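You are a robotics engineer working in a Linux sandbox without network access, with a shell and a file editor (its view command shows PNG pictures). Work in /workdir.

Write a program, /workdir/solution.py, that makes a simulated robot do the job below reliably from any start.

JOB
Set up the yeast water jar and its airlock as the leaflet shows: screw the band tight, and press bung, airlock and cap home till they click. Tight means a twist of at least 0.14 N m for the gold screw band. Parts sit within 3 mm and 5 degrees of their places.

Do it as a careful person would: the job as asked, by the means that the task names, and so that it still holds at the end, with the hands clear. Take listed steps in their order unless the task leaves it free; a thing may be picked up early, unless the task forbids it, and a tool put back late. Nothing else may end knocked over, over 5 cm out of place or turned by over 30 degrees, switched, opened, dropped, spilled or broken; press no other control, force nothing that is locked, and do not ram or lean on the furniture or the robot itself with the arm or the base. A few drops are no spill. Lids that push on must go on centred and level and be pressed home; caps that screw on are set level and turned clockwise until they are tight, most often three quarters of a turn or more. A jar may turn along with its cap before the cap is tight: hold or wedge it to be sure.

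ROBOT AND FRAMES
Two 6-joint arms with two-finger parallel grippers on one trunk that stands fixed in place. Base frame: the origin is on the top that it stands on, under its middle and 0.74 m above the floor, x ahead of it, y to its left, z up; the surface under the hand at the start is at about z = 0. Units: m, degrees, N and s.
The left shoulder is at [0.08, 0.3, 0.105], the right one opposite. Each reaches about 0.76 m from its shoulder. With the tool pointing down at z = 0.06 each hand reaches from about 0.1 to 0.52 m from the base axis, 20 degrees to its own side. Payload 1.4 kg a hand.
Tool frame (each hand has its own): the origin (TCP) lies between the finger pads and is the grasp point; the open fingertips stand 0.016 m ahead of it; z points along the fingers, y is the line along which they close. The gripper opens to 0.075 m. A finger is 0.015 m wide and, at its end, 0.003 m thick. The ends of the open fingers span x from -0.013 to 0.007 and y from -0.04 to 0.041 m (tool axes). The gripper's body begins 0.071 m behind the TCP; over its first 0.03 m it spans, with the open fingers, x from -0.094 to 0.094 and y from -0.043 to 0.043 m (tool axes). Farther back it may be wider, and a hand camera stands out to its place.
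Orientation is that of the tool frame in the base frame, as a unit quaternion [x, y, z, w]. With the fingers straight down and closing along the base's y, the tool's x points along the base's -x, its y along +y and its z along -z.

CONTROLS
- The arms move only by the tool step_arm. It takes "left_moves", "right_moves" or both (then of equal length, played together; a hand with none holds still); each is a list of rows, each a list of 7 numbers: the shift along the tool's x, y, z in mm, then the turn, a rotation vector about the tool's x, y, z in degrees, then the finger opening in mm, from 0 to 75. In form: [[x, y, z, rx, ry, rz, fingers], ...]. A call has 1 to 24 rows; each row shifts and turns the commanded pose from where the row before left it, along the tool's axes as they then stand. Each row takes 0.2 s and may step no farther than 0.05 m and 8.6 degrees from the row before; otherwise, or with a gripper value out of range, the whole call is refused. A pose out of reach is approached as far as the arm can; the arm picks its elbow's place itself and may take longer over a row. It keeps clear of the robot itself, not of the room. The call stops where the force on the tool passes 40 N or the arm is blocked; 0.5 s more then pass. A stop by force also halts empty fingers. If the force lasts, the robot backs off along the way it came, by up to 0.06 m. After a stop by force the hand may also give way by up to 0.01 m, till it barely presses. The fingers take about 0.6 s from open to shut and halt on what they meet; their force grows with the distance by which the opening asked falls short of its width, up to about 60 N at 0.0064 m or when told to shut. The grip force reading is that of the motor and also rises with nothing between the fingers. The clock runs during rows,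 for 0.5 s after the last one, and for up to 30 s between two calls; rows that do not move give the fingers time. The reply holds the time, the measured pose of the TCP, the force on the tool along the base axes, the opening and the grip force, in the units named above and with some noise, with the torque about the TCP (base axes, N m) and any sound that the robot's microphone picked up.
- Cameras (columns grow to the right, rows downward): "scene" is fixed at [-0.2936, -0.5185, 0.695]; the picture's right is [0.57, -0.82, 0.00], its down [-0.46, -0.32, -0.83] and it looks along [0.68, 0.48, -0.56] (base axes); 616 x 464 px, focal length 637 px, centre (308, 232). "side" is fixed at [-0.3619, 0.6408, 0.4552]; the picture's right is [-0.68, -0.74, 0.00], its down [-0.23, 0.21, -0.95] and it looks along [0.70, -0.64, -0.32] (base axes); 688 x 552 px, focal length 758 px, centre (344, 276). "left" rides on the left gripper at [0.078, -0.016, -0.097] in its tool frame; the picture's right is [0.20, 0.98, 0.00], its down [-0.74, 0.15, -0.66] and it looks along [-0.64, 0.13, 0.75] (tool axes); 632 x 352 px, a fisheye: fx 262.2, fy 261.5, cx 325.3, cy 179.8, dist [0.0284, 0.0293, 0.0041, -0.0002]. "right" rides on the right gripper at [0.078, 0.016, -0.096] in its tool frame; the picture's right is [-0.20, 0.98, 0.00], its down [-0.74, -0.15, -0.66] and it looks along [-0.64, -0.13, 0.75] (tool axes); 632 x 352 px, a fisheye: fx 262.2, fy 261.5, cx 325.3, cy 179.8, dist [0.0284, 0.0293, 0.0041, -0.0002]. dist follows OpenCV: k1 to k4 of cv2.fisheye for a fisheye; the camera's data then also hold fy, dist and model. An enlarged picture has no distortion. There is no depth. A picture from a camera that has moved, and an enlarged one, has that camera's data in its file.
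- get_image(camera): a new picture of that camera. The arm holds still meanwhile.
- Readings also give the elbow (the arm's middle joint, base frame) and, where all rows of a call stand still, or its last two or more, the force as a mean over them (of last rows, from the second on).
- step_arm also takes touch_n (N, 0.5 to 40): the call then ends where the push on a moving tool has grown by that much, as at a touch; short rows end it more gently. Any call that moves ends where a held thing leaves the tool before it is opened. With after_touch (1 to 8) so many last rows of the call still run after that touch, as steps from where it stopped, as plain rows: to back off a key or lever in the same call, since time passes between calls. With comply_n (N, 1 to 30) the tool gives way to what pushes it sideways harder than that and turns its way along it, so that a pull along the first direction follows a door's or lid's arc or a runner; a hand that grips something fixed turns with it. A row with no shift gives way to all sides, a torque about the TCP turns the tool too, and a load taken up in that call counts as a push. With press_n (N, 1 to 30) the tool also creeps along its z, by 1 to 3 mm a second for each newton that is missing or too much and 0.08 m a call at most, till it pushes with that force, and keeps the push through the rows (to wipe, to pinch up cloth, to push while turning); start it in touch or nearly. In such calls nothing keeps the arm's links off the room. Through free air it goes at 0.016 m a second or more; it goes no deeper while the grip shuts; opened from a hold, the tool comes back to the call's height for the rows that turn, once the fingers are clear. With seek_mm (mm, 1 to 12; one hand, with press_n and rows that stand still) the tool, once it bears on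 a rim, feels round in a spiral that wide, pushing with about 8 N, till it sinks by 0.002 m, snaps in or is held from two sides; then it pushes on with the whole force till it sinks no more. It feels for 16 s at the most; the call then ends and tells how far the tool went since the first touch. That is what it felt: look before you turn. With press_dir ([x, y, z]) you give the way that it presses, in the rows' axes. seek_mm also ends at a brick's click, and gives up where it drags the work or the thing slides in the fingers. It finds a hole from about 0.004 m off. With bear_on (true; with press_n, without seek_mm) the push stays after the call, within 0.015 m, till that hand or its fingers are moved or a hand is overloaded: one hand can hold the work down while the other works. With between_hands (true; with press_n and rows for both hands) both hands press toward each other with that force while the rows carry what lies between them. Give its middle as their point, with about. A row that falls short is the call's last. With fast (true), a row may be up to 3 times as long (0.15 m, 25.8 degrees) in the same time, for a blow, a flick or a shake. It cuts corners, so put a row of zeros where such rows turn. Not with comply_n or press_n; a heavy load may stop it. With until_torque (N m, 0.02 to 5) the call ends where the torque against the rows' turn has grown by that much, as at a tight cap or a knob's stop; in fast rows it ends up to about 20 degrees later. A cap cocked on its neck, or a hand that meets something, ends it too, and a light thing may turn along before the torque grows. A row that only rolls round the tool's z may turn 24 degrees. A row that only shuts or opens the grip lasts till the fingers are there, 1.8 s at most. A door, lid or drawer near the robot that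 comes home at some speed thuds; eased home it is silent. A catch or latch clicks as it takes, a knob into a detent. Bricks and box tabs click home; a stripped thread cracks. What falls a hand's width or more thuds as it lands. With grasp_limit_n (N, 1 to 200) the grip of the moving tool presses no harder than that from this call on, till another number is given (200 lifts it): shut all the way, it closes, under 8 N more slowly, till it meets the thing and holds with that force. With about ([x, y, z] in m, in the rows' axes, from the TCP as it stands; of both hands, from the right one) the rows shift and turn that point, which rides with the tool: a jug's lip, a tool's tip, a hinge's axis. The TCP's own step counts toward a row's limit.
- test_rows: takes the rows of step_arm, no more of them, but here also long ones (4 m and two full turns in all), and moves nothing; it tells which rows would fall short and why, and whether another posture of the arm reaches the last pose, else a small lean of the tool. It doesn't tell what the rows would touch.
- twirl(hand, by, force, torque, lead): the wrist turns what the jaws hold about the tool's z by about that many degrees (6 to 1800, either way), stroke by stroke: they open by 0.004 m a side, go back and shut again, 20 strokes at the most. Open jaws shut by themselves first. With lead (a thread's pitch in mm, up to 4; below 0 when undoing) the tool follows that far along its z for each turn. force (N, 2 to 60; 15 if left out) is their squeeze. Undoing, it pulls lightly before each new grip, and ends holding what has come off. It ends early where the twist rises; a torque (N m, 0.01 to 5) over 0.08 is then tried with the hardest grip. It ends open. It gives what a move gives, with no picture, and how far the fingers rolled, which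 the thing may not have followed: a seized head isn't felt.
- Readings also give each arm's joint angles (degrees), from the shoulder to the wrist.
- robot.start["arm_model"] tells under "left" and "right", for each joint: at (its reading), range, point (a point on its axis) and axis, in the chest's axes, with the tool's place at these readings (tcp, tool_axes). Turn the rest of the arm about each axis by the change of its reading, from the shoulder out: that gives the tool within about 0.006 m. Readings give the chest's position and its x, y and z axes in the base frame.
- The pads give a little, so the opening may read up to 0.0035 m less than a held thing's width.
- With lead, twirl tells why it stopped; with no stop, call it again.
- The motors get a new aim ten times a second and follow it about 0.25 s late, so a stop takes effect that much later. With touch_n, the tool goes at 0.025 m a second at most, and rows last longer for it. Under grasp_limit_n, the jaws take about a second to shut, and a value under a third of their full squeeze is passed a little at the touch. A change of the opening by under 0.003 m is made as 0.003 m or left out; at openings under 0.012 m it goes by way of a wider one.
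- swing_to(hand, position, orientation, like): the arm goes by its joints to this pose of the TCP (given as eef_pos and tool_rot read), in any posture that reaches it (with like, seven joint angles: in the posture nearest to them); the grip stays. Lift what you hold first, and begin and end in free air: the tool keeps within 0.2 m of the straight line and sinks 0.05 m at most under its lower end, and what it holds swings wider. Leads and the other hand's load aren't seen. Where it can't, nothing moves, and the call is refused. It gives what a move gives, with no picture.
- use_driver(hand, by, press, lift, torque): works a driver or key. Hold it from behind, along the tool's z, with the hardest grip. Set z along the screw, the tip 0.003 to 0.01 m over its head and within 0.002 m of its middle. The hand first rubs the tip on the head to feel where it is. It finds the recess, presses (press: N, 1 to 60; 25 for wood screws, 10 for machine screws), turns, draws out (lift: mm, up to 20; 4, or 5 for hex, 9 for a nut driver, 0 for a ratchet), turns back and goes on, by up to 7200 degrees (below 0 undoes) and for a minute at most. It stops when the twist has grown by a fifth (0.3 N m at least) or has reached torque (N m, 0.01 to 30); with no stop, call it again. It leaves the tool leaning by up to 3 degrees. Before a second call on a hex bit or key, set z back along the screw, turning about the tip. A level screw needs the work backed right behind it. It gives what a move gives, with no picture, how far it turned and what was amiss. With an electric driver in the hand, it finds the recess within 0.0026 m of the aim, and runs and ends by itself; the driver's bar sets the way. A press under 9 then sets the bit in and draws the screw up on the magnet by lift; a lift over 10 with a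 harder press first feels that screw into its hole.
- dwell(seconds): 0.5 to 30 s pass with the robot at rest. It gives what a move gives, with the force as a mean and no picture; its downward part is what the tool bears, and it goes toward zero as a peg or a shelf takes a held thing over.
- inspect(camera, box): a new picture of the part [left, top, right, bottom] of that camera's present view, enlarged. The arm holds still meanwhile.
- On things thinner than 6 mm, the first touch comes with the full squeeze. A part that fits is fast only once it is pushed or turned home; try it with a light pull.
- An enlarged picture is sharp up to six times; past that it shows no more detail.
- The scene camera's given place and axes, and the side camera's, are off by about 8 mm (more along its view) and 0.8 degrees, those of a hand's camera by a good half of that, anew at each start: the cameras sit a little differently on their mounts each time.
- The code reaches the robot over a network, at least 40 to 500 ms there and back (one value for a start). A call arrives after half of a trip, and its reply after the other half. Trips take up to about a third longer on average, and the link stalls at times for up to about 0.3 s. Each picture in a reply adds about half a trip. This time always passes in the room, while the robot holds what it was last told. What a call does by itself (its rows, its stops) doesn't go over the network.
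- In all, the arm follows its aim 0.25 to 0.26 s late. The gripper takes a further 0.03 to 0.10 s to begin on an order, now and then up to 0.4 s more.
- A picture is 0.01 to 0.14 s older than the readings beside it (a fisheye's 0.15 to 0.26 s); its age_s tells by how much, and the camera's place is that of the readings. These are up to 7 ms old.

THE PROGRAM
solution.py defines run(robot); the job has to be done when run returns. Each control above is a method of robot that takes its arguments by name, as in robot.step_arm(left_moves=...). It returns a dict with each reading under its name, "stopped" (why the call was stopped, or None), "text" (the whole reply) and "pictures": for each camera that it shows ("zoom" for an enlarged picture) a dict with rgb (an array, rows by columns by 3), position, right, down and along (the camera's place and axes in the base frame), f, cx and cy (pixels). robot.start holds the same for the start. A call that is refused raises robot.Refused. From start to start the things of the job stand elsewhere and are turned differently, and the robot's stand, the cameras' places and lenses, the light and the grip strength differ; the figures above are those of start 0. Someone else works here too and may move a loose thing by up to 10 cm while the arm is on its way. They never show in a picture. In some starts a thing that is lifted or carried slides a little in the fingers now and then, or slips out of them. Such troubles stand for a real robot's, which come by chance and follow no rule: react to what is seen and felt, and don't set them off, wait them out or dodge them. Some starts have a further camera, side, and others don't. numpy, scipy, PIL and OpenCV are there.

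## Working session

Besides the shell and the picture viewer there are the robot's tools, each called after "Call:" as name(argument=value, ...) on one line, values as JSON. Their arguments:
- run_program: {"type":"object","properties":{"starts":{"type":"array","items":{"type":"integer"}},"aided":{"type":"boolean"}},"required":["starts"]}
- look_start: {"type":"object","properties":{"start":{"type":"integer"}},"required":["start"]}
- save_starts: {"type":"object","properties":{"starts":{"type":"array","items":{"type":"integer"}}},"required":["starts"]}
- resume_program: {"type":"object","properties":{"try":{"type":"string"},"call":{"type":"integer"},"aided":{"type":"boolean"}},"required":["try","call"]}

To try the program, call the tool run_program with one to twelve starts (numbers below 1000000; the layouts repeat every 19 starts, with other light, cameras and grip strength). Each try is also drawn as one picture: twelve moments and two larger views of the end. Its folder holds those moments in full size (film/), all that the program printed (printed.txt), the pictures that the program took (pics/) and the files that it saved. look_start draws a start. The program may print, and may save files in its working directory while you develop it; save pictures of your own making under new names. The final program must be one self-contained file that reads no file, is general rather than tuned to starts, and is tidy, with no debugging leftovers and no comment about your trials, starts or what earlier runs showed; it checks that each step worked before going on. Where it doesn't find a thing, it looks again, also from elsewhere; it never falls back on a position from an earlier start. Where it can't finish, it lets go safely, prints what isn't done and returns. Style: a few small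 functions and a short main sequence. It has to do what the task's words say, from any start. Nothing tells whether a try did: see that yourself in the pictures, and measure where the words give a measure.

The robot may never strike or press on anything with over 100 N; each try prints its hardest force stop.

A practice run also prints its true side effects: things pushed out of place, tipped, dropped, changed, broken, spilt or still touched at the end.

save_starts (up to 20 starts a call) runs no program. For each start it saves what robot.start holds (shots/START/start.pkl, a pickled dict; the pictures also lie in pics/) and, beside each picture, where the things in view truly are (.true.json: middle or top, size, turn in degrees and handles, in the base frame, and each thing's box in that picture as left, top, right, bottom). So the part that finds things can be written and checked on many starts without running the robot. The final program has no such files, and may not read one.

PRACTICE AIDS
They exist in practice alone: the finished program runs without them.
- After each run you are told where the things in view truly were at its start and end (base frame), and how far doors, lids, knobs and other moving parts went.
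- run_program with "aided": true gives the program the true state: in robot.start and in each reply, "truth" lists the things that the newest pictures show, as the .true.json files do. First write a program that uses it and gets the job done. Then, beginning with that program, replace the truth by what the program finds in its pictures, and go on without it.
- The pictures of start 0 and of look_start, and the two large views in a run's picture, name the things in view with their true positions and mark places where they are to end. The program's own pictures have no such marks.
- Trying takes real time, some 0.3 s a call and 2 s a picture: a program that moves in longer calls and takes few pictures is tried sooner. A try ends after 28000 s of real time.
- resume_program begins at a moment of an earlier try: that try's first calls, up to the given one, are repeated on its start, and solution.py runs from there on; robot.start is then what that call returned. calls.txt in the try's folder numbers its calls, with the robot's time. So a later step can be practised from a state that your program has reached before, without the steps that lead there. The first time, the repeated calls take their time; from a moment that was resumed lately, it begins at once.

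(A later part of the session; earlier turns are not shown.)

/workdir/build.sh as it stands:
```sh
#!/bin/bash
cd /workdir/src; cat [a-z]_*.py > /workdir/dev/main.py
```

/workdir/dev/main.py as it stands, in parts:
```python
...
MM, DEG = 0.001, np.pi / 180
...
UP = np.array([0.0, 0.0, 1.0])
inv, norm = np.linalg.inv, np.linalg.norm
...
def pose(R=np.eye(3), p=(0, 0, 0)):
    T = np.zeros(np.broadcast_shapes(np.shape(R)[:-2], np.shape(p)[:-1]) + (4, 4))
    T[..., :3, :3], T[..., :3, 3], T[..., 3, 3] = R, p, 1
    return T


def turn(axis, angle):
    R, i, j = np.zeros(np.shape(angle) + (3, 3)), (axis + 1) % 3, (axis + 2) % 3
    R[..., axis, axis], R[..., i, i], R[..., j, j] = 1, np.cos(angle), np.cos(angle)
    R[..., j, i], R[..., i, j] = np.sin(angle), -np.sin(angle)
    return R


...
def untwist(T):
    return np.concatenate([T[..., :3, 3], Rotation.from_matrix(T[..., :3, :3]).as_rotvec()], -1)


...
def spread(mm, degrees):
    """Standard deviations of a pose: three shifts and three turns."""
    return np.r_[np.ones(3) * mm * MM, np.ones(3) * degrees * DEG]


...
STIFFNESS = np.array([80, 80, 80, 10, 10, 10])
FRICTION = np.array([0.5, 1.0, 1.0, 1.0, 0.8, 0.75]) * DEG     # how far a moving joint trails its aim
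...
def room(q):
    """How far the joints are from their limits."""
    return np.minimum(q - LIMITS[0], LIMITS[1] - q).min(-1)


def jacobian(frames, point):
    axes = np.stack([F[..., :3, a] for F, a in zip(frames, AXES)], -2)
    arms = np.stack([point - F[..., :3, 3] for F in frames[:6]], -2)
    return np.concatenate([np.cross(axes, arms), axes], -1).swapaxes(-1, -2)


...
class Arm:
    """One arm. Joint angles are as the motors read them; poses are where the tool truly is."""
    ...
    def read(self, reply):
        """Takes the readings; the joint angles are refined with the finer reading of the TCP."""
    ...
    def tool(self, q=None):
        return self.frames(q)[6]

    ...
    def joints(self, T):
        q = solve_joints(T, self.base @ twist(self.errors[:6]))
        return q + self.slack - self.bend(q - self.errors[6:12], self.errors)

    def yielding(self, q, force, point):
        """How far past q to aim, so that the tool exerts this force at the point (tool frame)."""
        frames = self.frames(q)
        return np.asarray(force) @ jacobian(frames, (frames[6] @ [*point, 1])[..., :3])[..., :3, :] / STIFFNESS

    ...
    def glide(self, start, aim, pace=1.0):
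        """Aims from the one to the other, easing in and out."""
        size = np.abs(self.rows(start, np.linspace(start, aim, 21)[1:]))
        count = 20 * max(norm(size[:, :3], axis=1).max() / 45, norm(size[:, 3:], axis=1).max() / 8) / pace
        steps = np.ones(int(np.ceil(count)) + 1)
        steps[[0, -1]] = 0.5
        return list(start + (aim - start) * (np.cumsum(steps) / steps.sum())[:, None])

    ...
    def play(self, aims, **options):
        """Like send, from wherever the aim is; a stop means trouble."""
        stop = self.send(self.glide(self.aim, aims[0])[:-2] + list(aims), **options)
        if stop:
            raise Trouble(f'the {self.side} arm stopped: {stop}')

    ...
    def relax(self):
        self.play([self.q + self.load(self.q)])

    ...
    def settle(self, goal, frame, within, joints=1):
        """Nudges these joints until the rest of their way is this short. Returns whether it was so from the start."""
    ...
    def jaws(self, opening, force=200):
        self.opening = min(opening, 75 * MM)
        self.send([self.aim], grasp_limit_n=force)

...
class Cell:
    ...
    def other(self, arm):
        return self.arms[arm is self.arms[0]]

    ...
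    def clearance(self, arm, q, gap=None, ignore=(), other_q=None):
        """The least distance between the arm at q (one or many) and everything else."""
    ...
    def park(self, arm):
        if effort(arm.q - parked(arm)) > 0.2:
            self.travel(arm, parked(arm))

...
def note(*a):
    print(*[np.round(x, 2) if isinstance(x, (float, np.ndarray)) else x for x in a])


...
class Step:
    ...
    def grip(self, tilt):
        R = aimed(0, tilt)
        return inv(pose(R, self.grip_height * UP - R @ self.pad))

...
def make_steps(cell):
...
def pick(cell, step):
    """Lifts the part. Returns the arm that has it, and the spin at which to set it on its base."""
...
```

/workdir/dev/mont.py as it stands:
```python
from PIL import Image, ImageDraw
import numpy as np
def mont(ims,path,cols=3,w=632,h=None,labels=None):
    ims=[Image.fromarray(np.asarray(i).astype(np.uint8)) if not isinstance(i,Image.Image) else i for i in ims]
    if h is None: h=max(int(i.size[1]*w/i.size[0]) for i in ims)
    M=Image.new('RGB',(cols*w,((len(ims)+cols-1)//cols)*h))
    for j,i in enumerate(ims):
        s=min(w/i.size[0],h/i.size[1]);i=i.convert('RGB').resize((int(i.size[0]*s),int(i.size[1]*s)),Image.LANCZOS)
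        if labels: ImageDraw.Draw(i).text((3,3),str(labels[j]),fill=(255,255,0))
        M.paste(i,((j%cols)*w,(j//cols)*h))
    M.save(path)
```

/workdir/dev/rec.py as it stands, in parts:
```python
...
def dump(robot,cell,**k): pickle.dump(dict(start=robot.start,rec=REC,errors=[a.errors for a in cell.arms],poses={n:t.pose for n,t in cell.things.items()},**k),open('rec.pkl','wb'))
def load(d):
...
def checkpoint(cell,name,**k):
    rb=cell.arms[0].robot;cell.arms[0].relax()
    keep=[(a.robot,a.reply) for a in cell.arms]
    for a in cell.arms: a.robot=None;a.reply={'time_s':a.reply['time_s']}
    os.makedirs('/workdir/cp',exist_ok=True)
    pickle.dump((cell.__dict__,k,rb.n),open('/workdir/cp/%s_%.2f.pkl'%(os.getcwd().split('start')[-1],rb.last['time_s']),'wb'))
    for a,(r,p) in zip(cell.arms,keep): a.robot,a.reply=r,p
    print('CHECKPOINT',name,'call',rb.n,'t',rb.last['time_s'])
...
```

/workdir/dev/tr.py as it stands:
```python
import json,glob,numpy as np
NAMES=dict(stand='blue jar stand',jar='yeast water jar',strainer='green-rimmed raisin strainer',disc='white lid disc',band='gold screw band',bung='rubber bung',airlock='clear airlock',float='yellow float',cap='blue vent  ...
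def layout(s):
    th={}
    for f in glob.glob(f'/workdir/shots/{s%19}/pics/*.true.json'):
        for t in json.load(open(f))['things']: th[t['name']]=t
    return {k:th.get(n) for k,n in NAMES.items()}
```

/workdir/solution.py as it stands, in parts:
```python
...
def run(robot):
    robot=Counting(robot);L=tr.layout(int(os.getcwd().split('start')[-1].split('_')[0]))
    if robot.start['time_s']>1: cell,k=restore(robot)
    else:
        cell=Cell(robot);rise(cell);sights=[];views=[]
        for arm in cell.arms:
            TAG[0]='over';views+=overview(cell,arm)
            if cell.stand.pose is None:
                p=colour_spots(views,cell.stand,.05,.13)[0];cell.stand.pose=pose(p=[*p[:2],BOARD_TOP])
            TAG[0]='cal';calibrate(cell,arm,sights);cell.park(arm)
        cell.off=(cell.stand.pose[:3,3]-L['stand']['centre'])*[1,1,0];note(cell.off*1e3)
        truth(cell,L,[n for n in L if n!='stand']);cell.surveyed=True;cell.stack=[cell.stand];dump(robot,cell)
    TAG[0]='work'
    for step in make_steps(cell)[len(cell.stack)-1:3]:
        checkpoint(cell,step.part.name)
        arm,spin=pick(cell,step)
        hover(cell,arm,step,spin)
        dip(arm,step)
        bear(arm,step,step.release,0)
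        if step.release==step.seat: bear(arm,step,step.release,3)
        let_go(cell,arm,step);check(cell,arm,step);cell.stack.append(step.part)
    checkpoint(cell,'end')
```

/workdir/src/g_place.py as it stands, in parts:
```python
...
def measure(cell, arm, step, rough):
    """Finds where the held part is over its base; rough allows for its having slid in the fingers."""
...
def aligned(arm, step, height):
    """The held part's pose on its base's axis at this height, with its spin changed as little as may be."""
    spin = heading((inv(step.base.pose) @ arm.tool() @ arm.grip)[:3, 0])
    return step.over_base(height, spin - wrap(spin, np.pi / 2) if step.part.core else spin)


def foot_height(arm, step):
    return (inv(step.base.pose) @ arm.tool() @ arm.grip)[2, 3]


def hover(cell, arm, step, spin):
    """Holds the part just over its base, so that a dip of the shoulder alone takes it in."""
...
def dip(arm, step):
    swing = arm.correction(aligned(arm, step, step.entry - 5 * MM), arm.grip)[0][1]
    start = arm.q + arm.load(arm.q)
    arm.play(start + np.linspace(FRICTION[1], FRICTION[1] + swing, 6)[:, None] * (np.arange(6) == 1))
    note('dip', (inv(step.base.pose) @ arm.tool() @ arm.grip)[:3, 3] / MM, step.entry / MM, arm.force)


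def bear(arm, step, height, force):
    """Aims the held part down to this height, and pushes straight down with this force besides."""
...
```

Call:
resume_program(try="013_start57", call=73, aided=true)

```text
start 57: the program ran to its end; ended at 399 s after 158 calls; force stops 0; side effects: none; picture: runs/014_start57/film.png
truly, at the start (base frame, m): blue jar stand middle [0.335, 0.037, 0.032], turned 177.0 degrees; yeast water jar middle [0.444, 0.188, 0.075], turned 178.0 degrees; green-rimmed raisin strainer middle [0.225, 0.233, 0.027], turned -21.0 degrees; white lid disc middle [0.31, 0.33, 0.022], turned -90.0 degrees; yellow float middle [0.25, -0.186, 0.03], turned -43.0 degrees; gold screw band middle [0.385, 0.278, 0.022], turned -8.0 degrees; rubber bung middle [0.212, 0.076, 0.024], turned -100.0 degrees; clear airlock middle [0.344, -0.156, 0.031], turned 12.0 degrees; blue vent cap middle [0.344, -0.229, 0.018], turned -39.0 degrees; airlock rest middle [0.41, -0.095, 0.023], turned -90.0 degrees; airlock board middle [0.37, 0.07, 0.006], turned -90.0 degrees; airlock leaflet middle [0.645, -0.17, 0.133], turned -90.0 degrees; napkin middle [0.548, -0.566, 0.026], its own corners [[0.475, -0.494, 0.001], [0.531, -0.618, 0.001], [0.5, -0.659, 0.01], [0.69, -0.5, 0.003]], 23% lying open; dark trug handle middle [0.425, 0.69, 0.008], turned -90.0 degrees; trug middle [0.593, 0.667, 0.065], turned -93.0 degrees
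truly, at the end (base frame, m): blue jar stand middle [0.335, 0.037, 0.032], turned 177.0 degrees; yeast water jar middle [0.334, 0.038, 0.087], turned 176.0 degrees; green-rimmed raisin strainer middle [0.335, 0.037, 0.141], turned -83.0 degrees; white lid disc middle [0.335, 0.037, 0.159], turned -143.0 degrees; yellow float middle [0.25, -0.186, 0.03], turned -43.0 degrees; gold screw band middle [0.385, 0.278, 0.022], turned -8.0 degrees; rubber bung middle [0.212, 0.076, 0.024], turned -100.0 degrees; clear airlock middle [0.344, -0.156, 0.031], turned 12.0 degrees; blue vent cap middle [0.344, -0.229, 0.018], turned -39.0 degrees; airlock board middle [0.37, 0.07, 0.006], turned -90.0 degrees; airlock rest middle [0.41, -0.095, 0.023], turned -90.0 degrees; airlock leaflet middle [0.645, -0.17, 0.133], turned -90.0 degrees
tle 0.58
  nudge [ 0.   -0.    0.   -0.11  0.06  0.  ] [-0.03 -0.01  0.07 -0.01  0.04 -0.04] [0.9  1.15 1.5  1.26 1.3  1.68]
  settle 0.67
  nudge [ 0.   -0.    0.   -0.14  0.02  0.  ] [ 0.03 -0.02  0.02 -0.17 -0.01  0.  ] [0.9  1.15 1.5  1.24 1.82 1.68]
  settle 0.15
 gauge left [ 0.07  0.71 -0.46] [0.35 0.41]
 gauge right [-1.41  1.12 -0.2 ] [0.   0.37]
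 measure [0.6  0.49 0.42] [ 0.03 -0.04  0.11  0.1   0.09 -0.05] on base [  0.09   0.03 125.19  -0.17   0.18 -42.08]
  -> show09
  settle 0.09
dip [  0.13   0.03 122.2 ] 126.0 [ 0.  -0.5  0.7]
bear 0 109.5 [ -0.35   0.21 105.06  -0.26   0.93   0.  ] [ 2.  -2.3  0.7] 45.2 {}
 gauge left [-0.23 -0.07 -0.14] [0.42 0.52]
 gauge right [-1.37  1.17  0.2 ] [0.   0.44]
check strainer [0.51 0.48 0.49] [-0.23  0.02 -0.76  0.25  0.28 -0.  ]
  -> show10
CHECKPOINT disc call 193 t 328.1
plan disc 3.13 left 43.0 25.0
pregrasp 0.89 [-1.36  2.47  1.33 -0.07  0.25 -0.  ] [  6.79 -25.97 133.55  46.09   0.71   1.38]
  settle 2.66
  nudge [ 0.    0.42  0.   -0.68 -0.26  0.09] [ 0.01  0.6   0.25 -0.65 -0.3   0.3 ] [0.9  1.03 1.5  1.26 1.79 1.71]
  settle 2.68
  nudge [ 0.   -0.45  0.   -0.29  0.04 -0.07] [ 0.16 -0.43 -0.04 -0.31  0.13 -0.01] [0.9  1.16 1.5  1.25 1.25 1.91]
  settle 0.51
gripped 25.7 [ 0.24  0.32  0.37 -0.19  0.41  0.08]
lifted 25.7 [ 0.5 -0.3 -1.7] [-0.04 -0.52 -1.54  0.96 -0.02  0.03]
 gauge left [-0.29 -0.54  0.16] [0.55 0.49 0.42]
 gauge right [-1.7  1.4  0.2] [0.   0.4  0.48]
 measure [0.7  0.54 0.51 0.51] [-0.32 -0.5   0.37 -0.09 -0.15  0.14] on base [-0.6   0.62 36.54 -0.31  1.18  0.38]
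  -> show11
  settle 1.54
  nudge [ 0.    0.    0.   -0.27  0.25 -0.03] [ 0.03 -0.03  0.07 -0.41  0.19  0.  ] [0.9  1.16 1.5  1.16 1.29 1.91]
  settle 0.86
  nudge [ 0.    0.    0.    0.07  0.23 -0.03] [ 0.1  -0.02  0.06 -0.03  0.3   0.  ] [0.9  1.16 1.5  1.43 1.24 1.91]
  settle 0.31
 gauge left [-0.64 -0.25 -0.5 ] [0.5  0.48 0.51]
 gauge right [-1.38  1.15  0.2 ] [0.2  0.38 0.55]
 measure [0.73 0.51 0.45 0.57] [-0.21 -0.03  0.11  0.23  0.09  0.06] on base [-0.35 -0.1  30.25 -0.19  0.37  0.32]
  -> show12
  settle 0.2
dip [-0.45 -0.1  29.95] 29.0 [-0.2  0.6 -0.2]
bear 0 22.8 [-0.5   0.03 23.11 -0.16  0.31  0.  ] [ 1.8 -2.1  2.8] 25.7 {}
bear 3 22.8 [-0.15  0.15 22.17 -0.13  0.07  0.  ] [ 0.9 -1.5  5.8] 25.7 {}
 gauge left [-1.14 -0.35 -0.77] [0.52 0.58 0.6 ]
 gauge right [-1.39  1.15  0.2 ] [0.2  0.43 0.64]
check disc [0.8  0.47 0.48 0.58] [-0.02  0.11 -0.09 -0.08 -0.2  -0.02]
  -> show13
CHECKPOINT end call 231 t 398.5
```

```bash
cd /workdir/runs/014_start57 && head -c 7000 printed.txt; python3 - <<'E'
import sys;sys.path.insert(0,'/workdir/dev')
from mont import *
from PIL import Image
mont([Image.open('show%02d.png'%i) for i in (1,4,8,12)],'/workdir/pics/w.png',cols=2,w=1000,h=500)
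E
```

```text
restore /workdir/cp/57_133.30.pkl 133.3
CHECKPOINT jar call 74 t 134.4
plan jar 1.85 left 73.6 25.0
pregrasp 0.54 [-1.11  0.61 -0.05 -0.11 -0.02 -1.21] [-19.11   6.48  86.3   62.13  -6.43 -15.02]
  settle 2.61
  nudge [ 0.    0.31  0.    0.22 -0.29  0.08] [ 0.02  0.39 -0.02  0.39 -0.31  0.2 ] [0.9  1.75 1.5  1.4  1.29 1.12]
  settle 0.84
gripped 57.8 [ 0.69  0.16  0.39 -0.19  0.64  0.17]
lifted 57.8 [-1.5  0.4 -6. ] [ 0.2  -1.59 -2.1  -0.43 -0.03  0.1 ]
 gauge left [-0.41 -0.63 -0.4 ] [0.59]
 gauge right [ 2.2   0.09 -0.19] [0.79]
 measure [0.53 0.7 ] [ 0.67 -0.36  1.35 -0.04 -0.19  0.45] on base [ 0.66  0.58 52.16  0.28  0.2   0.33]
  -> show00
  settle 1.62
  nudge [ 0.    0.    0.   -0.27  0.24  0.19] [ 0.11  0.06  0.03 -0.14  0.29  0.11] [0.9  1.8  1.5  1.57 1.27 1.17]
  settle 0.76
  nudge [ 0.    0.    0.   -0.15  0.08  0.15] [ 0.09  0.02  0.01 -0.1   0.1   0.1 ] [0.9  1.8  1.5  1.6  1.25 1.21]
  settle 0.32
 gauge left [-1.27 -1.07 -1.22] [0.61]
 gauge right [ 1.8   0.05 -0.19] [0.78]
 measure [0.49 0.7 ] [-0.58 -0.32 -0.51 -0.01  0.15  0.04] on base [-1.   -0.19 39.3   0.29  0.67  0.04]
  -> show01
  settle 1.0
  nudge [ 0.   -0.    0.   -0.1  -0.19  0.03] [-0.06 -0.02  0.08 -0.42 -0.16 -0.11] [0.9  1.8  1.5  1.41 1.31 1.2 ]
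  settle 1.72
  nudge [ 0.   -0.    0.    0.26 -0.19  0.04] [-0.12  0.   -0.    0.4  -0.09 -0.  ] [0.9  1.8  1.5  1.32 1.36 1.2 ]
  settle 0.62
  nudge [ 0.   -0.    0.   -0.08 -0.1   0.04] [ 0.08 -0.02 -0.    0.01  0.01 -0.  ] [0.9  1.8  1.5  1.66 1.63 1.2 ]
  settle 0.66
  nudge [ 0.   -0.    0.   -0.09 -0.1   0.04] [ 0.    0.05  0.01 -0.23 -0.1  -0.  ] [0.9  1.8  1.5  1.58 1.63 1.2 ]
  settle 0.46
  nudge [ 0.   -0.    0.    0.07 -0.01  0.04] [0.09 0.   0.01 0.01 0.01 0.  ] [0.9  1.8  1.5  1.55 1.63 1.2 ]
  settle 0.39
  nudge [ 0.   -0.    0.    0.06 -0.01  0.04] [-0.   -0.01 -0.    0.2   0.    0.  ] [0.9  1.8  1.5  1.47 1.63 1.2 ]
  settle 0.51
  nudge [ 0.   -0.    0.   -0.09 -0.01  0.04] [ 0.06 -0.02  0.01 -0.17 -0.03  0.11] [0.9  1.8  1.5  1.53 1.63 1.2 ]
  settle 0.09
 gauge left [-0.72 -0.24 -0.68] [0.61]
 gauge right [1.79 0.19 0.19] [0.79]
 measure [0.49 0.71] [ 0.5   0.36  0.32 -0.03 -0.05  0.  ] on base [ 0.43  0.56 39.14  0.33  0.47  0.06]
  -> show02
  settle 0.69
  nudge [ 0.   -0.    0.    0.02  0.15 -0.03] [ 0.04 -0.03  0.07  0.02  0.16 -0.02] [0.9  1.8  1.5  1.53 1.25 1.2 ]
  settle 0.73
  nudge [ 0.   -0.    0.   -0.01  0.17 -0.  ] [-0.04  0.01  0.01  0.01  0.22 -0.  ] [0.9  1.8  1.5  1.53 1.22 1.2 ]
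  settle 0.25
 gauge left [-0.97 -1.05 -0.95] [0.62]
 gauge right [ 2.2   0.08 -0.19] [0.73]
 measure [0.52 0.68] [-0.38 -0.35 -0.33 -0.    0.18  0.05] on base [-1.08 -0.43 38.2   0.15  0.93  0.04]
  -> show03
  settle 1.12
  nudge [ 0.   -0.    0.   -0.06 -0.23  0.07] [-0.08  0.01  0.06 -0.05 -0.21 -0.02] [0.9  1.8  1.5  1.54 1.65 1.46]
  settle 0.92
  nudge [ 0.   -0.    0.   -0.05 -0.19  0.08] [-0.1  -0.01  0.    0.01 -0.1   0.  ] [0.9  1.8  1.5  1.77 1.7  1.7 ]
  settle 0.51
  nudge [ 0.   -0.    0.   -0.05 -0.09  0.08] [-0.12 -0.02  0.08 -0.11 -0.19 -0.  ] [0.9  1.8  1.5  1.74 1.64 1.95]
  settle 0.36
  nudge [ 0.   -0.    0.   -0.02  0.1   0.08] [ 0.13 -0.01 -0.02 -0.01  0.19  0.2 ] [0.9  1.8  1.5  1.74 1.16 1.88]
  settle 0.45
  nudge [ 0.   -0.    0.   -0.01  0.07 -0.1 ] [ 0.16  0.01  0.   -0.    0.22 -0.  ] [0.9  1.8  1.5  1.74 1.08 1.46]
  settle 0.54
  nudge [ 0.   -0.    0.   -0.01 -0.14 -0.1 ] [-0.06  0.    0.   -0.   -0.12 -0.1 ] [0.9  1.8  1.5  1.74 1.65 1.46]
  settle 0.54
  nudge [ 0.   -0.    0.   -0.01 -0.14 -0.1 ] [-0.04  0.01  0.01  0.01 -0.08 -0.  ] [0.9  1.8  1.5  1.74 1.69 1.72]
  settle 0.38
  nudge [ 0.   -0.    0.   -0.01 -0.1  -0.1 ] [ 0.05 -0.01  0.01  0.01 -0.02 -0.09] [0.9  1.8  1.5  1.74 1.94 1.72]
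  settle 0.33
 gauge left [-0.69 -1.03 -0.68] [0.61]
 gauge right [ 2.2   0.08 -0.19] [0.7]
 measure [0.51 0.66] [ 0.16 -0.03  0.06 -0.14 -0.05 -0.12] on base [-0.45  0.49 37.42  0.18  0.8  -0.15]
  -> show04
dip [-0.73  0.76 36.41] 40.0 [-0.7 -0.1 -3.3]
bear 0 12.5 [-0.94  0.58 13.15  0.02  0.3   0.06] [ 1.6 -0.8 -1.4] 57.8 {}
bear 3 12.5 [-1.39  0.61 12.5   0.08  0.33  0.01] [ 1.  -0.3  2.6] 57.8 {}
 gauge left [-0.15 -0.2  -0.13] [0.59]
 gauge right [ 1.8   0.05 -0.19] [0.76]
check jar [0.47 0.69] [-0.59  1.62  1.03  0.42 -0.03 -0.2 ]
  -> show05
CHECKPOINT strainer call 139 t 237.2
plan strainer 5.33 left 62.5 20.0
pregrasp 0.72 [ 1.34  3.24  0.51  0.27  0.11 -0.01] [-32.17 -33.02 133.33  63.98 -13.34 -44.85]
  settle 1.98
  nudge [ 0.   -0.22  0.   -0.39  0.13  0.16] [-0.19 -0.52 -0.05 -0.72 -0.01  0.1 ] [0.9  1.62 1.5  1.54 1.36 1.91]
  settle 1.78
  nudge [0.   0.2  0.   0.32 0.13 0.06] [0.06 0.61 0.01 0.49 0.23 0.19] [0.9  1.5  1.5  1.37 1.29 1.84]
  settle 1.22
  nudge [ 0.   -0.31  0.   -0.1  -0.1  -0.13] [-0.1  -0.81  0.01 -0.36 -0.3  -0.2 ] [0.9  1.32 1.5  1.38 1.82 1.68]
  settle 1.69
  nudge [ 0.    0.4   0.    0.2   0.04 -0.09] [ 0.1   1.   -0.02  0.29 -0.   -0.1 ] [0.9  1.14 1.5  1.32 1.82 1.68]
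  settle 1.45
  nudge [ 0.   -0.49  0.   -0.02  0.04  0.01] [ 0.13 -0.77  0.03 -0.02 -0.03  0.  ] [0.9  1.15 1.5  1.38 1.82 1.68]
  settle 0.52
gripped 45.2 [-0.52  0.29 -0.36  0.03  0.29 -0.14]
lifted 45.2 [-0.3  0.1 -1.9] [ 0.11 -0.37 -1.66  1.4   0.08  0.17]
 gauge left [-0.05 -0.72  0.44] [0.48 0.44]
 gauge right [-0.75  0.66  0.2 ] [0.   0.41]
 measure [0.51 0.47 0.43] [ 1.01 -0.09  0.64 -0.35  0.3  -0.01] on base [  1.73  -1.51 135.28   0.17   1.15 -41.96]
  -> show06
  settle 1.11
  nudge [ 0.    0.    0.   -0.23  0.02  0.02] [ 0.09 -0.13  0.3  -0.57  0.11 -0.  ] [0.9  1.15 1.5  1.18 1.82 1.68]
  settle 0.42
  nudge [ 0.   -0.    0.    0.09  0.02  0.01] [-0.03  0.02 -0.01  0.28 -0.03  0.01] [0.9  1.15 1.5  1.2  1.82 1.68]
  settle 0.63
  nudge [ 0.   -0.    0.   -0.13  0.02  0.01] [ 0.05  0.01  0.04 -0.27  0.02 -0.01] [0.9  1.15 1.5  1.09 1.82 1.68]
  settle 0.27
 gauge left [-0.27 -0.55  0.15] [0.46 0.49]
 gauge right [-1.06  0.92  0.2 ] [0.   0.42]
 measure [0.65 0.45 0.44] [-1.33  0.03 -0.28  0.18 -0.23 -0.01] on base [ -0.81   0.76 125.47   0.11   0.25 -42.07]
  -> show07
  settle 1.18
  nudge [ 0.   -0.    0.   -0.24  0.01 -0.01] [-0.01  0.04 -0.04 -0.39 -0.05 -0.06] [0.9  1.15 1.5  1.   1.82 1.68]
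  settle 0.72
  nudge [ 0.   -0.    0.    0.15  0.01 -0.01] [ 0.02  0.    0.    0.2  -0.01  0.  ] [0.9  1.15 1.5  1.17 1.82 1.68]
  settle 0.06
 gauge left [-0.18  0.4  -0.46] [0.45 0.41]
 gauge right [-0.75  0.66  0.2 ] [0.   0.43]
 measure [0.64 0.5  0.42] [-0.36  0.1  -0.37 -0.3   0.09 -0.05] on base [ -0.21   0.46 125.28  -0.25   0.12 -42.1 ]
  -> show08
  settle 0.58
  nudge [ 0.   -0.    0.   -0.11  0.06  0.  ] [-0.03 -0.01  0.07 -0.01  0.04 -0.04] [0.9  1.15 1.5  1.26 1.3  1.68]
  settle 0.67
  nudge [ 0.   -0.    0.   -0.14  0.02  0.  ] [ 0.03 -0.02  0.02 -0.17 -0.01  0.  ] [0.9  1.15 1.5  1.24 1.82 1.68]
  settle 0.15
 gauge left [ 0.07  0.71 -0.46] [0.35 0.41]
 gauge right [-1.41  1.12 -0.2 ] [0.   0.37]
 measure [0.6  0.49 0.42] [ 0.03 -0.04  0.11  0.1   0.09 -0.05] on base
```

View /workdir/pics/w.png

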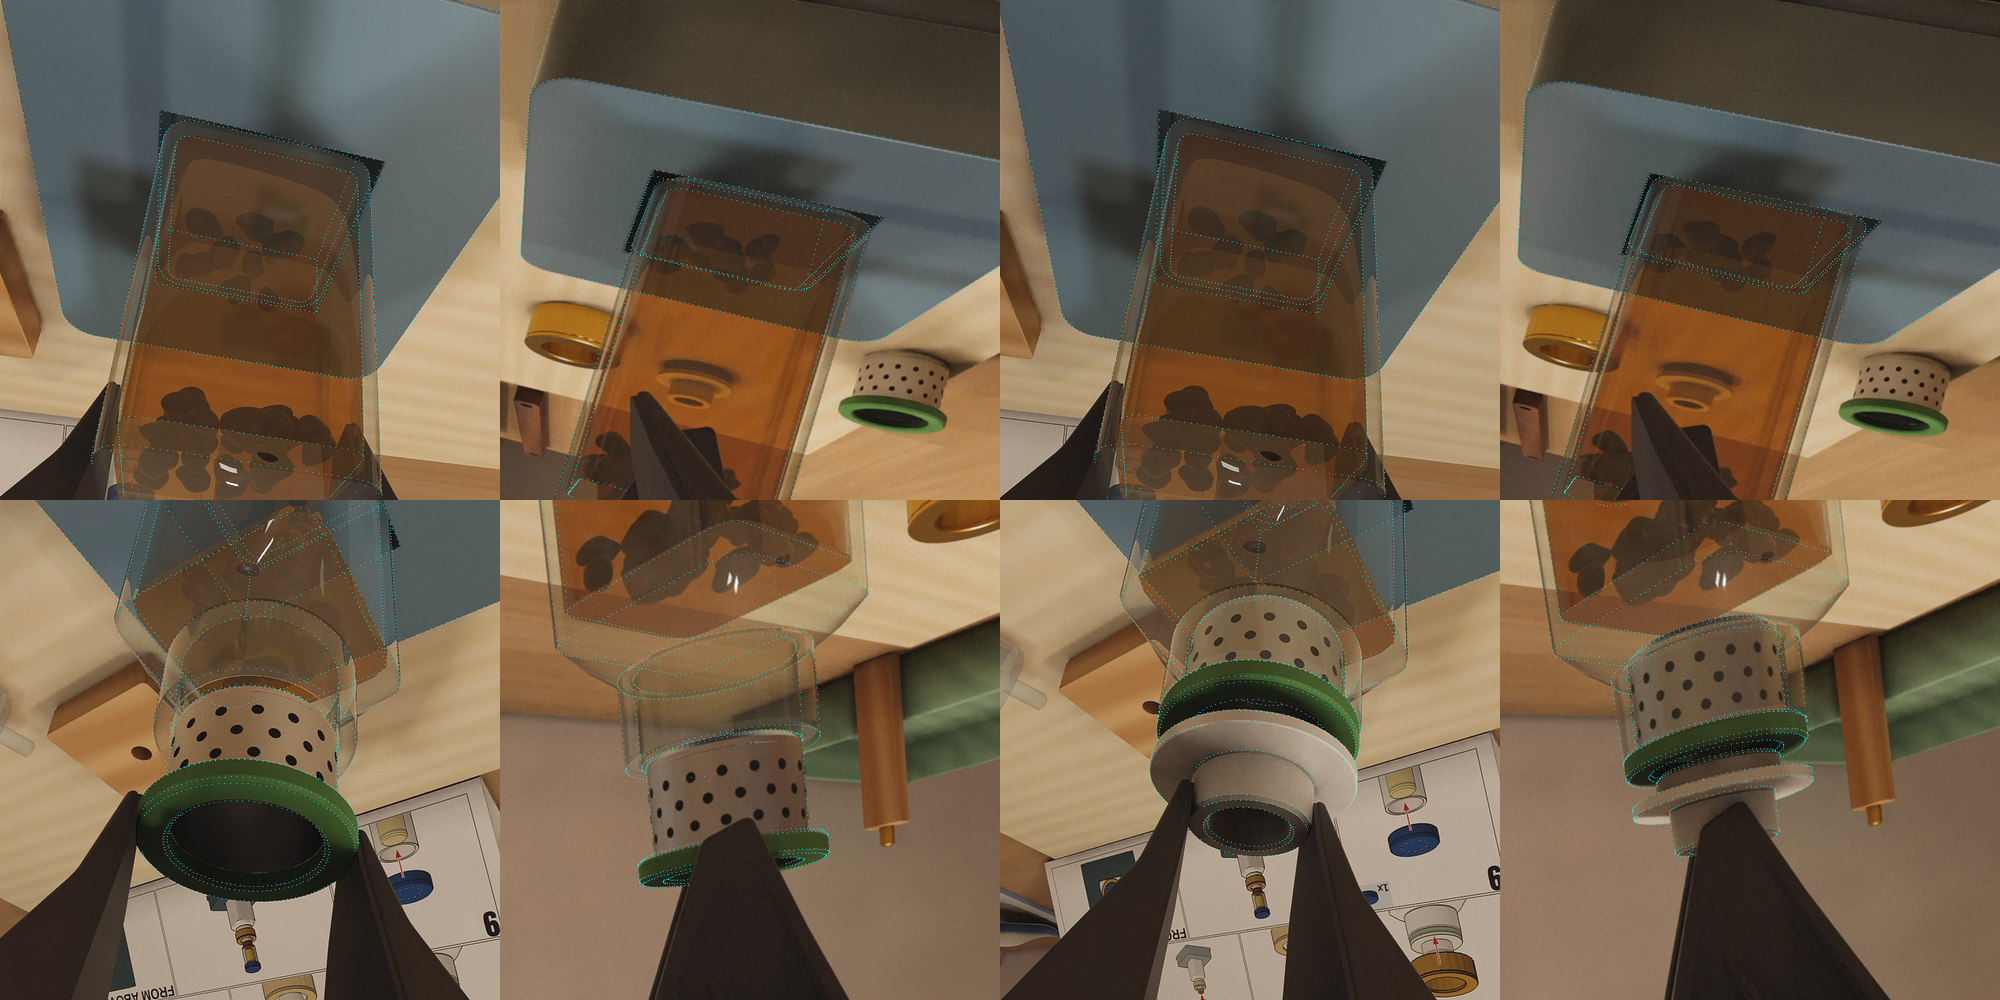

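```bash
cd /workdir && tail -3 runs/014_start57/calls.txt | cut -c1-200; head -2 runs/014_start57/calls.txt | cut -c1-200; cat >> dev/rec.py <<'E'
SENT=[]
_send=main.Arm.send
def send(self,aims,**k):
    q0,a0=self.q.copy(),self.aim.copy();r=_send(self,aims,**k)
    SENT.append(dict(side=self.side,q0=q0,a0=a0,aims=np.array(aims),q=self.q.copy(),load=self.load(self.q),held=self.held and self.held.name,by=[sys._getframe(i).f_code.co_name for i in (1,2,3)],stop=r,force=self.force,text=self.reply['text']))
    return r
import sys,atexit
main.Arm.send=send
def dump_sent(): pickle.dump(SENT,open('sent.pkl','wb'))
E
cat >> src/g_place.py <<'E'
def twist_felt(arm, trailing):
    """The torque about the upright through the held part that the joints' lag behind their aim amounts to."""
    frames = arm.frames()
    J = jacobian(frames, (frames[6] @ arm.grip)[:3, 3])
    return np.linalg.solve(J.T, STIFFNESS * (arm.aim - arm.q - trailing))


def stroke_range(cell, arm, step):
    """The part's spins, from here on clockwise, that the arm can follow."""
    spins = -np.arange(0, 200, 5) * DEG
    tools = aligned(arm, step, foot_height(arm, step)) @ pose(turn(2, spins)) @ inv(arm.grip)
    q = arm.joints(tools)
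    able = (room(q) > 4 * DEG) & (cell.clearance(arm, q, ignore=cell.stack[2:]) > 1 * MM)
    return spins[:np.argmin(able)] if not able.all() else spins


E
./build.sh; python3 - <<'E'
s=open('/workdir/solution.py').read()
a=s.index("    TAG[0]='work'")
s=s[:a]+'''    TAG[0]='work'
    try: work(cell)
    finally: dump_sent()
def work(cell):
    step=make_steps(cell)[3]
    arm,spin=pick(cell,step)
    hover(cell,arm,step,spin)
    dip(arm,step)
    bear(arm,step,0,0);bear(arm,step,-5,3) if 0 else bear(arm,step,foot_height(arm,step)-.004,3);bear(arm,step,foot_height(arm,step)-.004,5)
    measure(cell,arm,step,False)
    cell.park(cell.other(arm))
    checkpoint(cell,'turn',side=arm.side)
    spins=stroke_range(cell,arm,step);note('range',spins[-1]/DEG)
    T0=aligned(arm,step,foot_height(arm,step))
    for s in spins[2::2]:
        T=T0@pose(turn(2,s));T[2,3]=(arm.tool()@arm.grip)[2,3]
        q=arm.joints(T@inv(arm.grip));ahead=FRICTION*np.clip((q-arm.q)/(.5*DEG),-1,1)
        arm.play(arm.glide(arm.aim,q+ahead+arm.yielding(q,-3*UP,arm.grip[:3,3]),.4))
        note('turn',s/DEG,untwist(inv(T0)@arm.tool()@arm.grip)/spread(1,1),twist_felt(arm,ahead),np.array(arm.reply[arm.side+'_wrist_torque']))
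    print(arm.reply['text'],list(arm.reply))
'''
open('/workdir/solution.py','w').write(s)
E
```

```text
229 395.6 s step_arm
230 395.9 s inspect
231 398.5 s step_arm
1 1.9 s step_arm
2 5.0 s step_arm
```

Call:
resume_program(try="014_start57", call=231, aided=true)

```text
start 57: the program crashed; ended at 476 s after 38 calls; force stops 0; side effects: yj band is still touched; picture: runs/015_start57/film.png
truly, at the start (base frame, m): blue jar stand middle [0.335, 0.037, 0.032], turned 177.0 degrees; yeast water jar middle [0.444, 0.188, 0.075], turned 178.0 degrees; green-rimmed raisin strainer middle [0.225, 0.233, 0.027], turned -21.0 degrees; white lid disc middle [0.31, 0.33, 0.022], turned -90.0 degrees; yellow float middle [0.25, -0.186, 0.03], turned -43.0 degrees; gold screw band middle [0.385, 0.278, 0.022], turned -8.0 degrees; rubber bung middle [0.212, 0.076, 0.024], turned -100.0 degrees; clear airlock middle [0.344, -0.156, 0.031], turned 12.0 degrees; blue vent cap middle [0.344, -0.229, 0.018], turned -39.0 degrees; airlock rest middle [0.41, -0.095, 0.023], turned -90.0 degrees; airlock board middle [0.37, 0.07, 0.006], turned -90.0 degrees; airlock leaflet middle [0.645, -0.17, 0.133], turned -90.0 degrees; napkin middle [0.548, -0.566, 0.026], its own corners [[0.475, -0.494, 0.001], [0.531, -0.618, 0.001], [0.5, -0.659, 0.01], [0.69, -0.5, 0.003]], 23% lying open; dark trug handle middle [0.425, 0.69, 0.008], turned -90.0 degrees; trug middle [0.593, 0.667, 0.065], turned -93.0 degrees
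truly, at the end (base frame, m): blue jar stand middle [0.335, 0.037, 0.032], turned 177.0 degrees; yeast water jar middle [0.335, 0.038, 0.087], turned 176.0 degrees; green-rimmed raisin strainer middle [0.335, 0.038, 0.141], turned -83.0 degrees; white lid disc middle [0.335, 0.038, 0.159], turned -143.0 degrees; yellow float middle [0.25, -0.186, 0.03], turned -43.0 degrees; gold screw band middle [0.335, 0.038, 0.157], turned -11.0 degrees; rubber bung middle [0.212, 0.076, 0.024], turned -100.0 degrees; clear airlock middle [0.344, -0.156, 0.031], turned 12.0 degrees; blue vent cap middle [0.344, -0.229, 0.018], turned -39.0 degrees; airlock board middle [0.37, 0.07, 0.006], turned -90.0 degrees; airlock rest middle [0.41, -0.095, 0.023], turned -90.0 degrees; airlock leaflet middle [0.645, -0.17, 0.133], turned -90.0 degrees; napkin middle [0.548, -0.566, 0.026], its own corners [[0.475, -0.494, 0.001], [0.531, -0.618, 0.001], [0.5, -0.659, 0.01], [0.69, -0.5, 0.003]], 23% lying open
restore /workdir/cp/57_398.50.pkl 398.5
plan band 4.18 left 73.0 30.0
pregrasp 0.64 [2.49 1.01 0.6  0.15 0.29 0.  ] [ -3.8  -13.75 128.27  34.91  -0.48  -1.09]
  settle 1.85
  nudge [ 0.    0.    0.   -0.4   0.24 -0.06] [ 0.12 -0.07 -0.03 -0.44  0.19 -0.1 ] [0.9  1.16 1.5  1.14 1.27 1.89]
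  settle 0.53
gripped 56.2 [-0.22  0.5   0.02  0.1   0.31 -0.11]
lifted 56.2 [-0.8 -0.7 -2.4] [-0.04 -1.06 -1.71  1.58  0.03  0.06]
 gauge left [-0.48 -0.22 -0.87] [0.42 0.54 0.83]
 gauge right [-0.2   0.02  0.2 ] [0.43 0.55 0.39]
 measure [0.6  0.41 0.52 0.63] [-1.29 -0.01  0.84 -0.32 -0.74  0.36] on base [-1.7   1.   20.73  0.23 -0.37 42.34]
  -> show00
  settle 1.03
  nudge [ 0.    0.    0.    0.21  0.14 -0.24] [ 0.01 -0.06  0.05  0.23  0.1  -0.3 ] [0.9  1.16 1.5  1.42 1.3  1.86]
  settle 0.16
 gauge left [-0.46 -0.22 -0.88] [0.46 0.55 0.94]
 gauge right [-0.6   0.01  0.2 ] [0.43 0.53 0.46]
 measure [0.59 0.45 0.53 0.61] [-0.03 -0.08 -0.04 -0.06  0.07 -0.19] on base [-0.87 -0.03 13.93  0.04 -0.06 42.26]
  -> show01
  settle 0.09
dip [-1.17  0.   12.79] 8.7 [-0.4 -1.  -0.1]
bear 0 0.0 [-0.59  0.25 -2.35  0.4   0.53 -0.  ] [ 1.6 -2.6  1.9] 56.2 {}
bear 3 -6.35 [-1.18  0.78 -3.32 -0.3  -0.12 -0.  ] [ 0.2 -1.9  7. ] 56.2 {}
bear 5 -7.32 [-1.17  0.79 -4.18 -0.28 -0.1  -0.  ] [-2.6 -0.4  8.5] 56.0 {}
 gauge left [ 0.13 -0.99  0.18] [0.35 0.88 0.89]
 gauge right [-0.21  0.18  0.98] [0.48 0.17 0.75]
 measure [0.67 0.44 0.56 0.92] [ 0.26 -1.09  0.72  0.08  0.52  0.11] on base [-0.04 -0.76 -2.61 -0.36  0.22 42.42]
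  -> show02
CHECKPOINT turn call 269 t 476.0
Traceback (most recent call last):
  File "solution.py", line 22, in run
    try: work(cell)
         ~~~~^^^^^^
  File "solution.py", line 33, in work
    spins=stroke_range(cell,arm,step);note('range',spins[-1]/DEG)
                                                   ~~~~~^^^^
IndexError: index -1 is out of bounds for axis 0 with size 0
```

```bash
cd /workdir && sed -i 's/ignore=cell.stack\[2:\]) > 1 \* MM/ignore=cell.stack) > 5 * MM/' src/g_place.py && ./build.sh && python3 - <<'E'
s=open('/workdir/solution.py').read()
a=s.index("def work(")
s=s[:a]+'''def work(cell):
    step=make_steps(cell)[3];arm=cell.arms[0]
    for stroke in range(4):
        spins=stroke_range(cell,arm,step);note('range',spins[-1]/DEG)
        T0=aligned(arm,step,foot_height(arm,step));done=False
        for s in spins[3::3]:
            T=T0@pose(turn(2,s));T[2,3]=(arm.tool()@arm.grip)[2,3]
            q=arm.joints(T@inv(arm.grip));ahead=FRICTION*np.clip((q-arm.q)/(.5*DEG),-1,1)
            arm.play(arm.glide(arm.aim,q+ahead+arm.yielding(q,-3*UP,arm.grip[:3,3]),.4))
            w=twist_felt(arm,ahead)
            note('turn',s/DEG,(untwist(inv(T0)@arm.tool()@arm.grip)/spread(1,1)),w,arm.reply[arm.side+'_wrist_torque'][2])
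            if w[5]<-.3: done=True;break
        print(arm.reply['text'][-300:],list(arm.reply)[-6:])
        if done: break
        arm.relax();held=arm.held;arm.jaws(.075);T0=aligned(arm,step,foot_height(arm,step));arm.held=None
        ss=np.arange(0,240,5)*DEG;q=arm.joints(T0@pose(turn(2,ss))@inv(arm.grip));n=np.argmin(room(q)>5*DEG);note('back',ss[n-1]/DEG)
        arm.play([x for a,b in zip(q[:n-1],q[1:n]) for x in arm.glide(a,b)[1:]]);arm.settle(T0@pose(turn(2,ss[n-1])),arm.grip,.001)
        arm.jaws(0,25);arm.relax();arm.held=held;checkpoint(cell,'stroke')
'''
open('/workdir/solution.py','w').write(s)
E
```

```text
(no output)
```

Call:
resume_program(try="015_start57", call=269, aided=true)

```text
start 57: the program ran to its end; ended at 486 s after 5 calls; force stops 0; side effects: yj band is still touched; picture: runs/016_start57/film.png
truly, at the start (base frame, m): blue jar stand middle [0.335, 0.037, 0.032], turned 177.0 degrees; yeast water jar middle [0.444, 0.188, 0.075], turned 178.0 degrees; green-rimmed raisin strainer middle [0.225, 0.233, 0.027], turned -21.0 degrees; white lid disc middle [0.31, 0.33, 0.022], turned -90.0 degrees; yellow float middle [0.25, -0.186, 0.03], turned -43.0 degrees; gold screw band middle [0.385, 0.278, 0.022], turned -8.0 degrees; rubber bung middle [0.212, 0.076, 0.024], turned -100.0 degrees; clear airlock middle [0.344, -0.156, 0.031], turned 12.0 degrees; blue vent cap middle [0.344, -0.229, 0.018], turned -39.0 degrees; airlock rest middle [0.41, -0.095, 0.023], turned -90.0 degrees; airlock board middle [0.37, 0.07, 0.006], turned -90.0 degrees; airlock leaflet middle [0.645, -0.17, 0.133], turned -90.0 degrees; napkin middle [0.548, -0.566, 0.026], its own corners [[0.475, -0.494, 0.001],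 [0.531, -0.618, 0.001], [0.5, -0.659, 0.01], [0.69, -0.5, 0.003]], 23% lying open; dark trug handle middle [0.425, 0.69, 0.008], turned -90.0 degrees; trug middle [0.593, 0.667, 0.065], turned -93.0 degrees
truly, at the end (base frame, m): blue jar stand middle [0.335, 0.037, 0.032], turned 177.0 degrees; yeast water jar middle [0.335, 0.038, 0.087], turned 176.0 degrees; green-rimmed raisin strainer middle [0.335, 0.038, 0.141], turned -83.0 degrees; white lid disc middle [0.335, 0.038, 0.159], turned -143.0 degrees; yellow float middle [0.25, -0.186, 0.03], turned -43.0 degrees; gold screw band middle [0.335, 0.038, 0.156], turned -85.0 degrees; rubber bung middle [0.212, 0.076, 0.024], turned -100.0 degrees; clear airlock middle [0.344, -0.156, 0.031], turned 12.0 degrees; blue vent cap middle [0.344, -0.229, 0.018], turned -39.0 degrees; airlock board middle [0.37, 0.07, 0.006], turned -90.0 degrees; airlock rest middle [0.41, -0.095, 0.023], turned -90.0 degrees; airlock leaflet middle [0.645, -0.17, 0.133], turned -90.0 degrees; napkin middle [0.548, -0.566, 0.026], its own corners [[0.475, -0.494, 0.001], [0.531, -0.618, 0.001], [0.5, -0.659, 0.01], [0.69, -0.5, 0.003]], 23% lying open
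restore /workdir/cp/57_476.00.pkl 476.0
range -115.0
turn -15.0 [ -1.18  -0.22  -0.71  -0.39  -0.13 -14.52] [ 4.49 -5.17  2.21  1.57  1.56  0.22] 0.07
turn -30.0 [ -0.95   0.15  -0.6   -0.4    0.49 -29.37] [-1.81  1.46 -5.15 -0.48 -0.71 -0.11] 0.1
turn -45.0 [ -1.58   0.75  -1.11  -0.54   0.39 -44.41] [ 1.61 -2.32 -1.11  0.75  0.45 -0.07] 0.09
turn -60.0 [ -1.41   1.22  -1.18  -0.66   0.48 -59.45] [-0.59 -1.18 -2.96  0.29 -0.21  0.01] 0.08
turn -75.0 [ -1.49   1.56  -1.33  -0.57   0.47 -73.91] [ 2.33 -2.25 -0.9   0.8   0.58 -0.34] 0.05
_gap: 0.075
right_grip_force: 0.0
right_joint angles: [-44.8, -11.8, 0.0, 87.2, 77.0, 89.0, -0.9]
right_elbow: [0.0361, -0.276, 0.3631]
left joints allow a turn about the tool's z of: [80.0, -160.0]
chest position: [-0.0, 0.0002, 0.105]
chest axes: [[1.0, 0.0, 0.0], [0.0, 1.0, 0.0], [0.0, 0.0, 1.0]] ['right_elbow', "left joints allow a turn about the tool's z of", 'chest position', 'chest axes', 'truth', 'pictures']
```

```bash
cd /workdir && python3 - <<'E'
s=open('/workdir/solution.py').read()
s=s.replace("spins[3::3]","spins[2::2]").replace("""            w=twist_felt(arm,ahead)
            note('turn',s/DEG,(untwist(inv(T0)@arm.tool()@arm.grip)/spread(1,1)),w,arm.reply[arm.side+'_wrist_torque'][2])
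            if w[5]<-.3: done=True;break
        print(arm.reply['text'][-300:],list(arm.reply)[-6:])
""","""            w=arm.reply[arm.side+'_wrist_torque'][2];u=untwist(inv(T0)@arm.tool()@arm.grip)/spread(1,1)
            print('%d z%.1f lag%.1f j6 %.1f T%.2f|'%(s/DEG,u[2],u[5]-s/DEG,(arm.aim-arm.q)[5]/DEG,w),end=' ')
            if w>.45: done=True;break
        print()
""").replace("range(4)","range(5)").replace("checkpoint(cell,'stroke')","checkpoint(cell,'stroke')\n    print(arm.reply['text'][:500]);checkpoint(cell,'tight')")
open('/workdir/solution.py','w').write(s)
E
```

```text
(no output)
```

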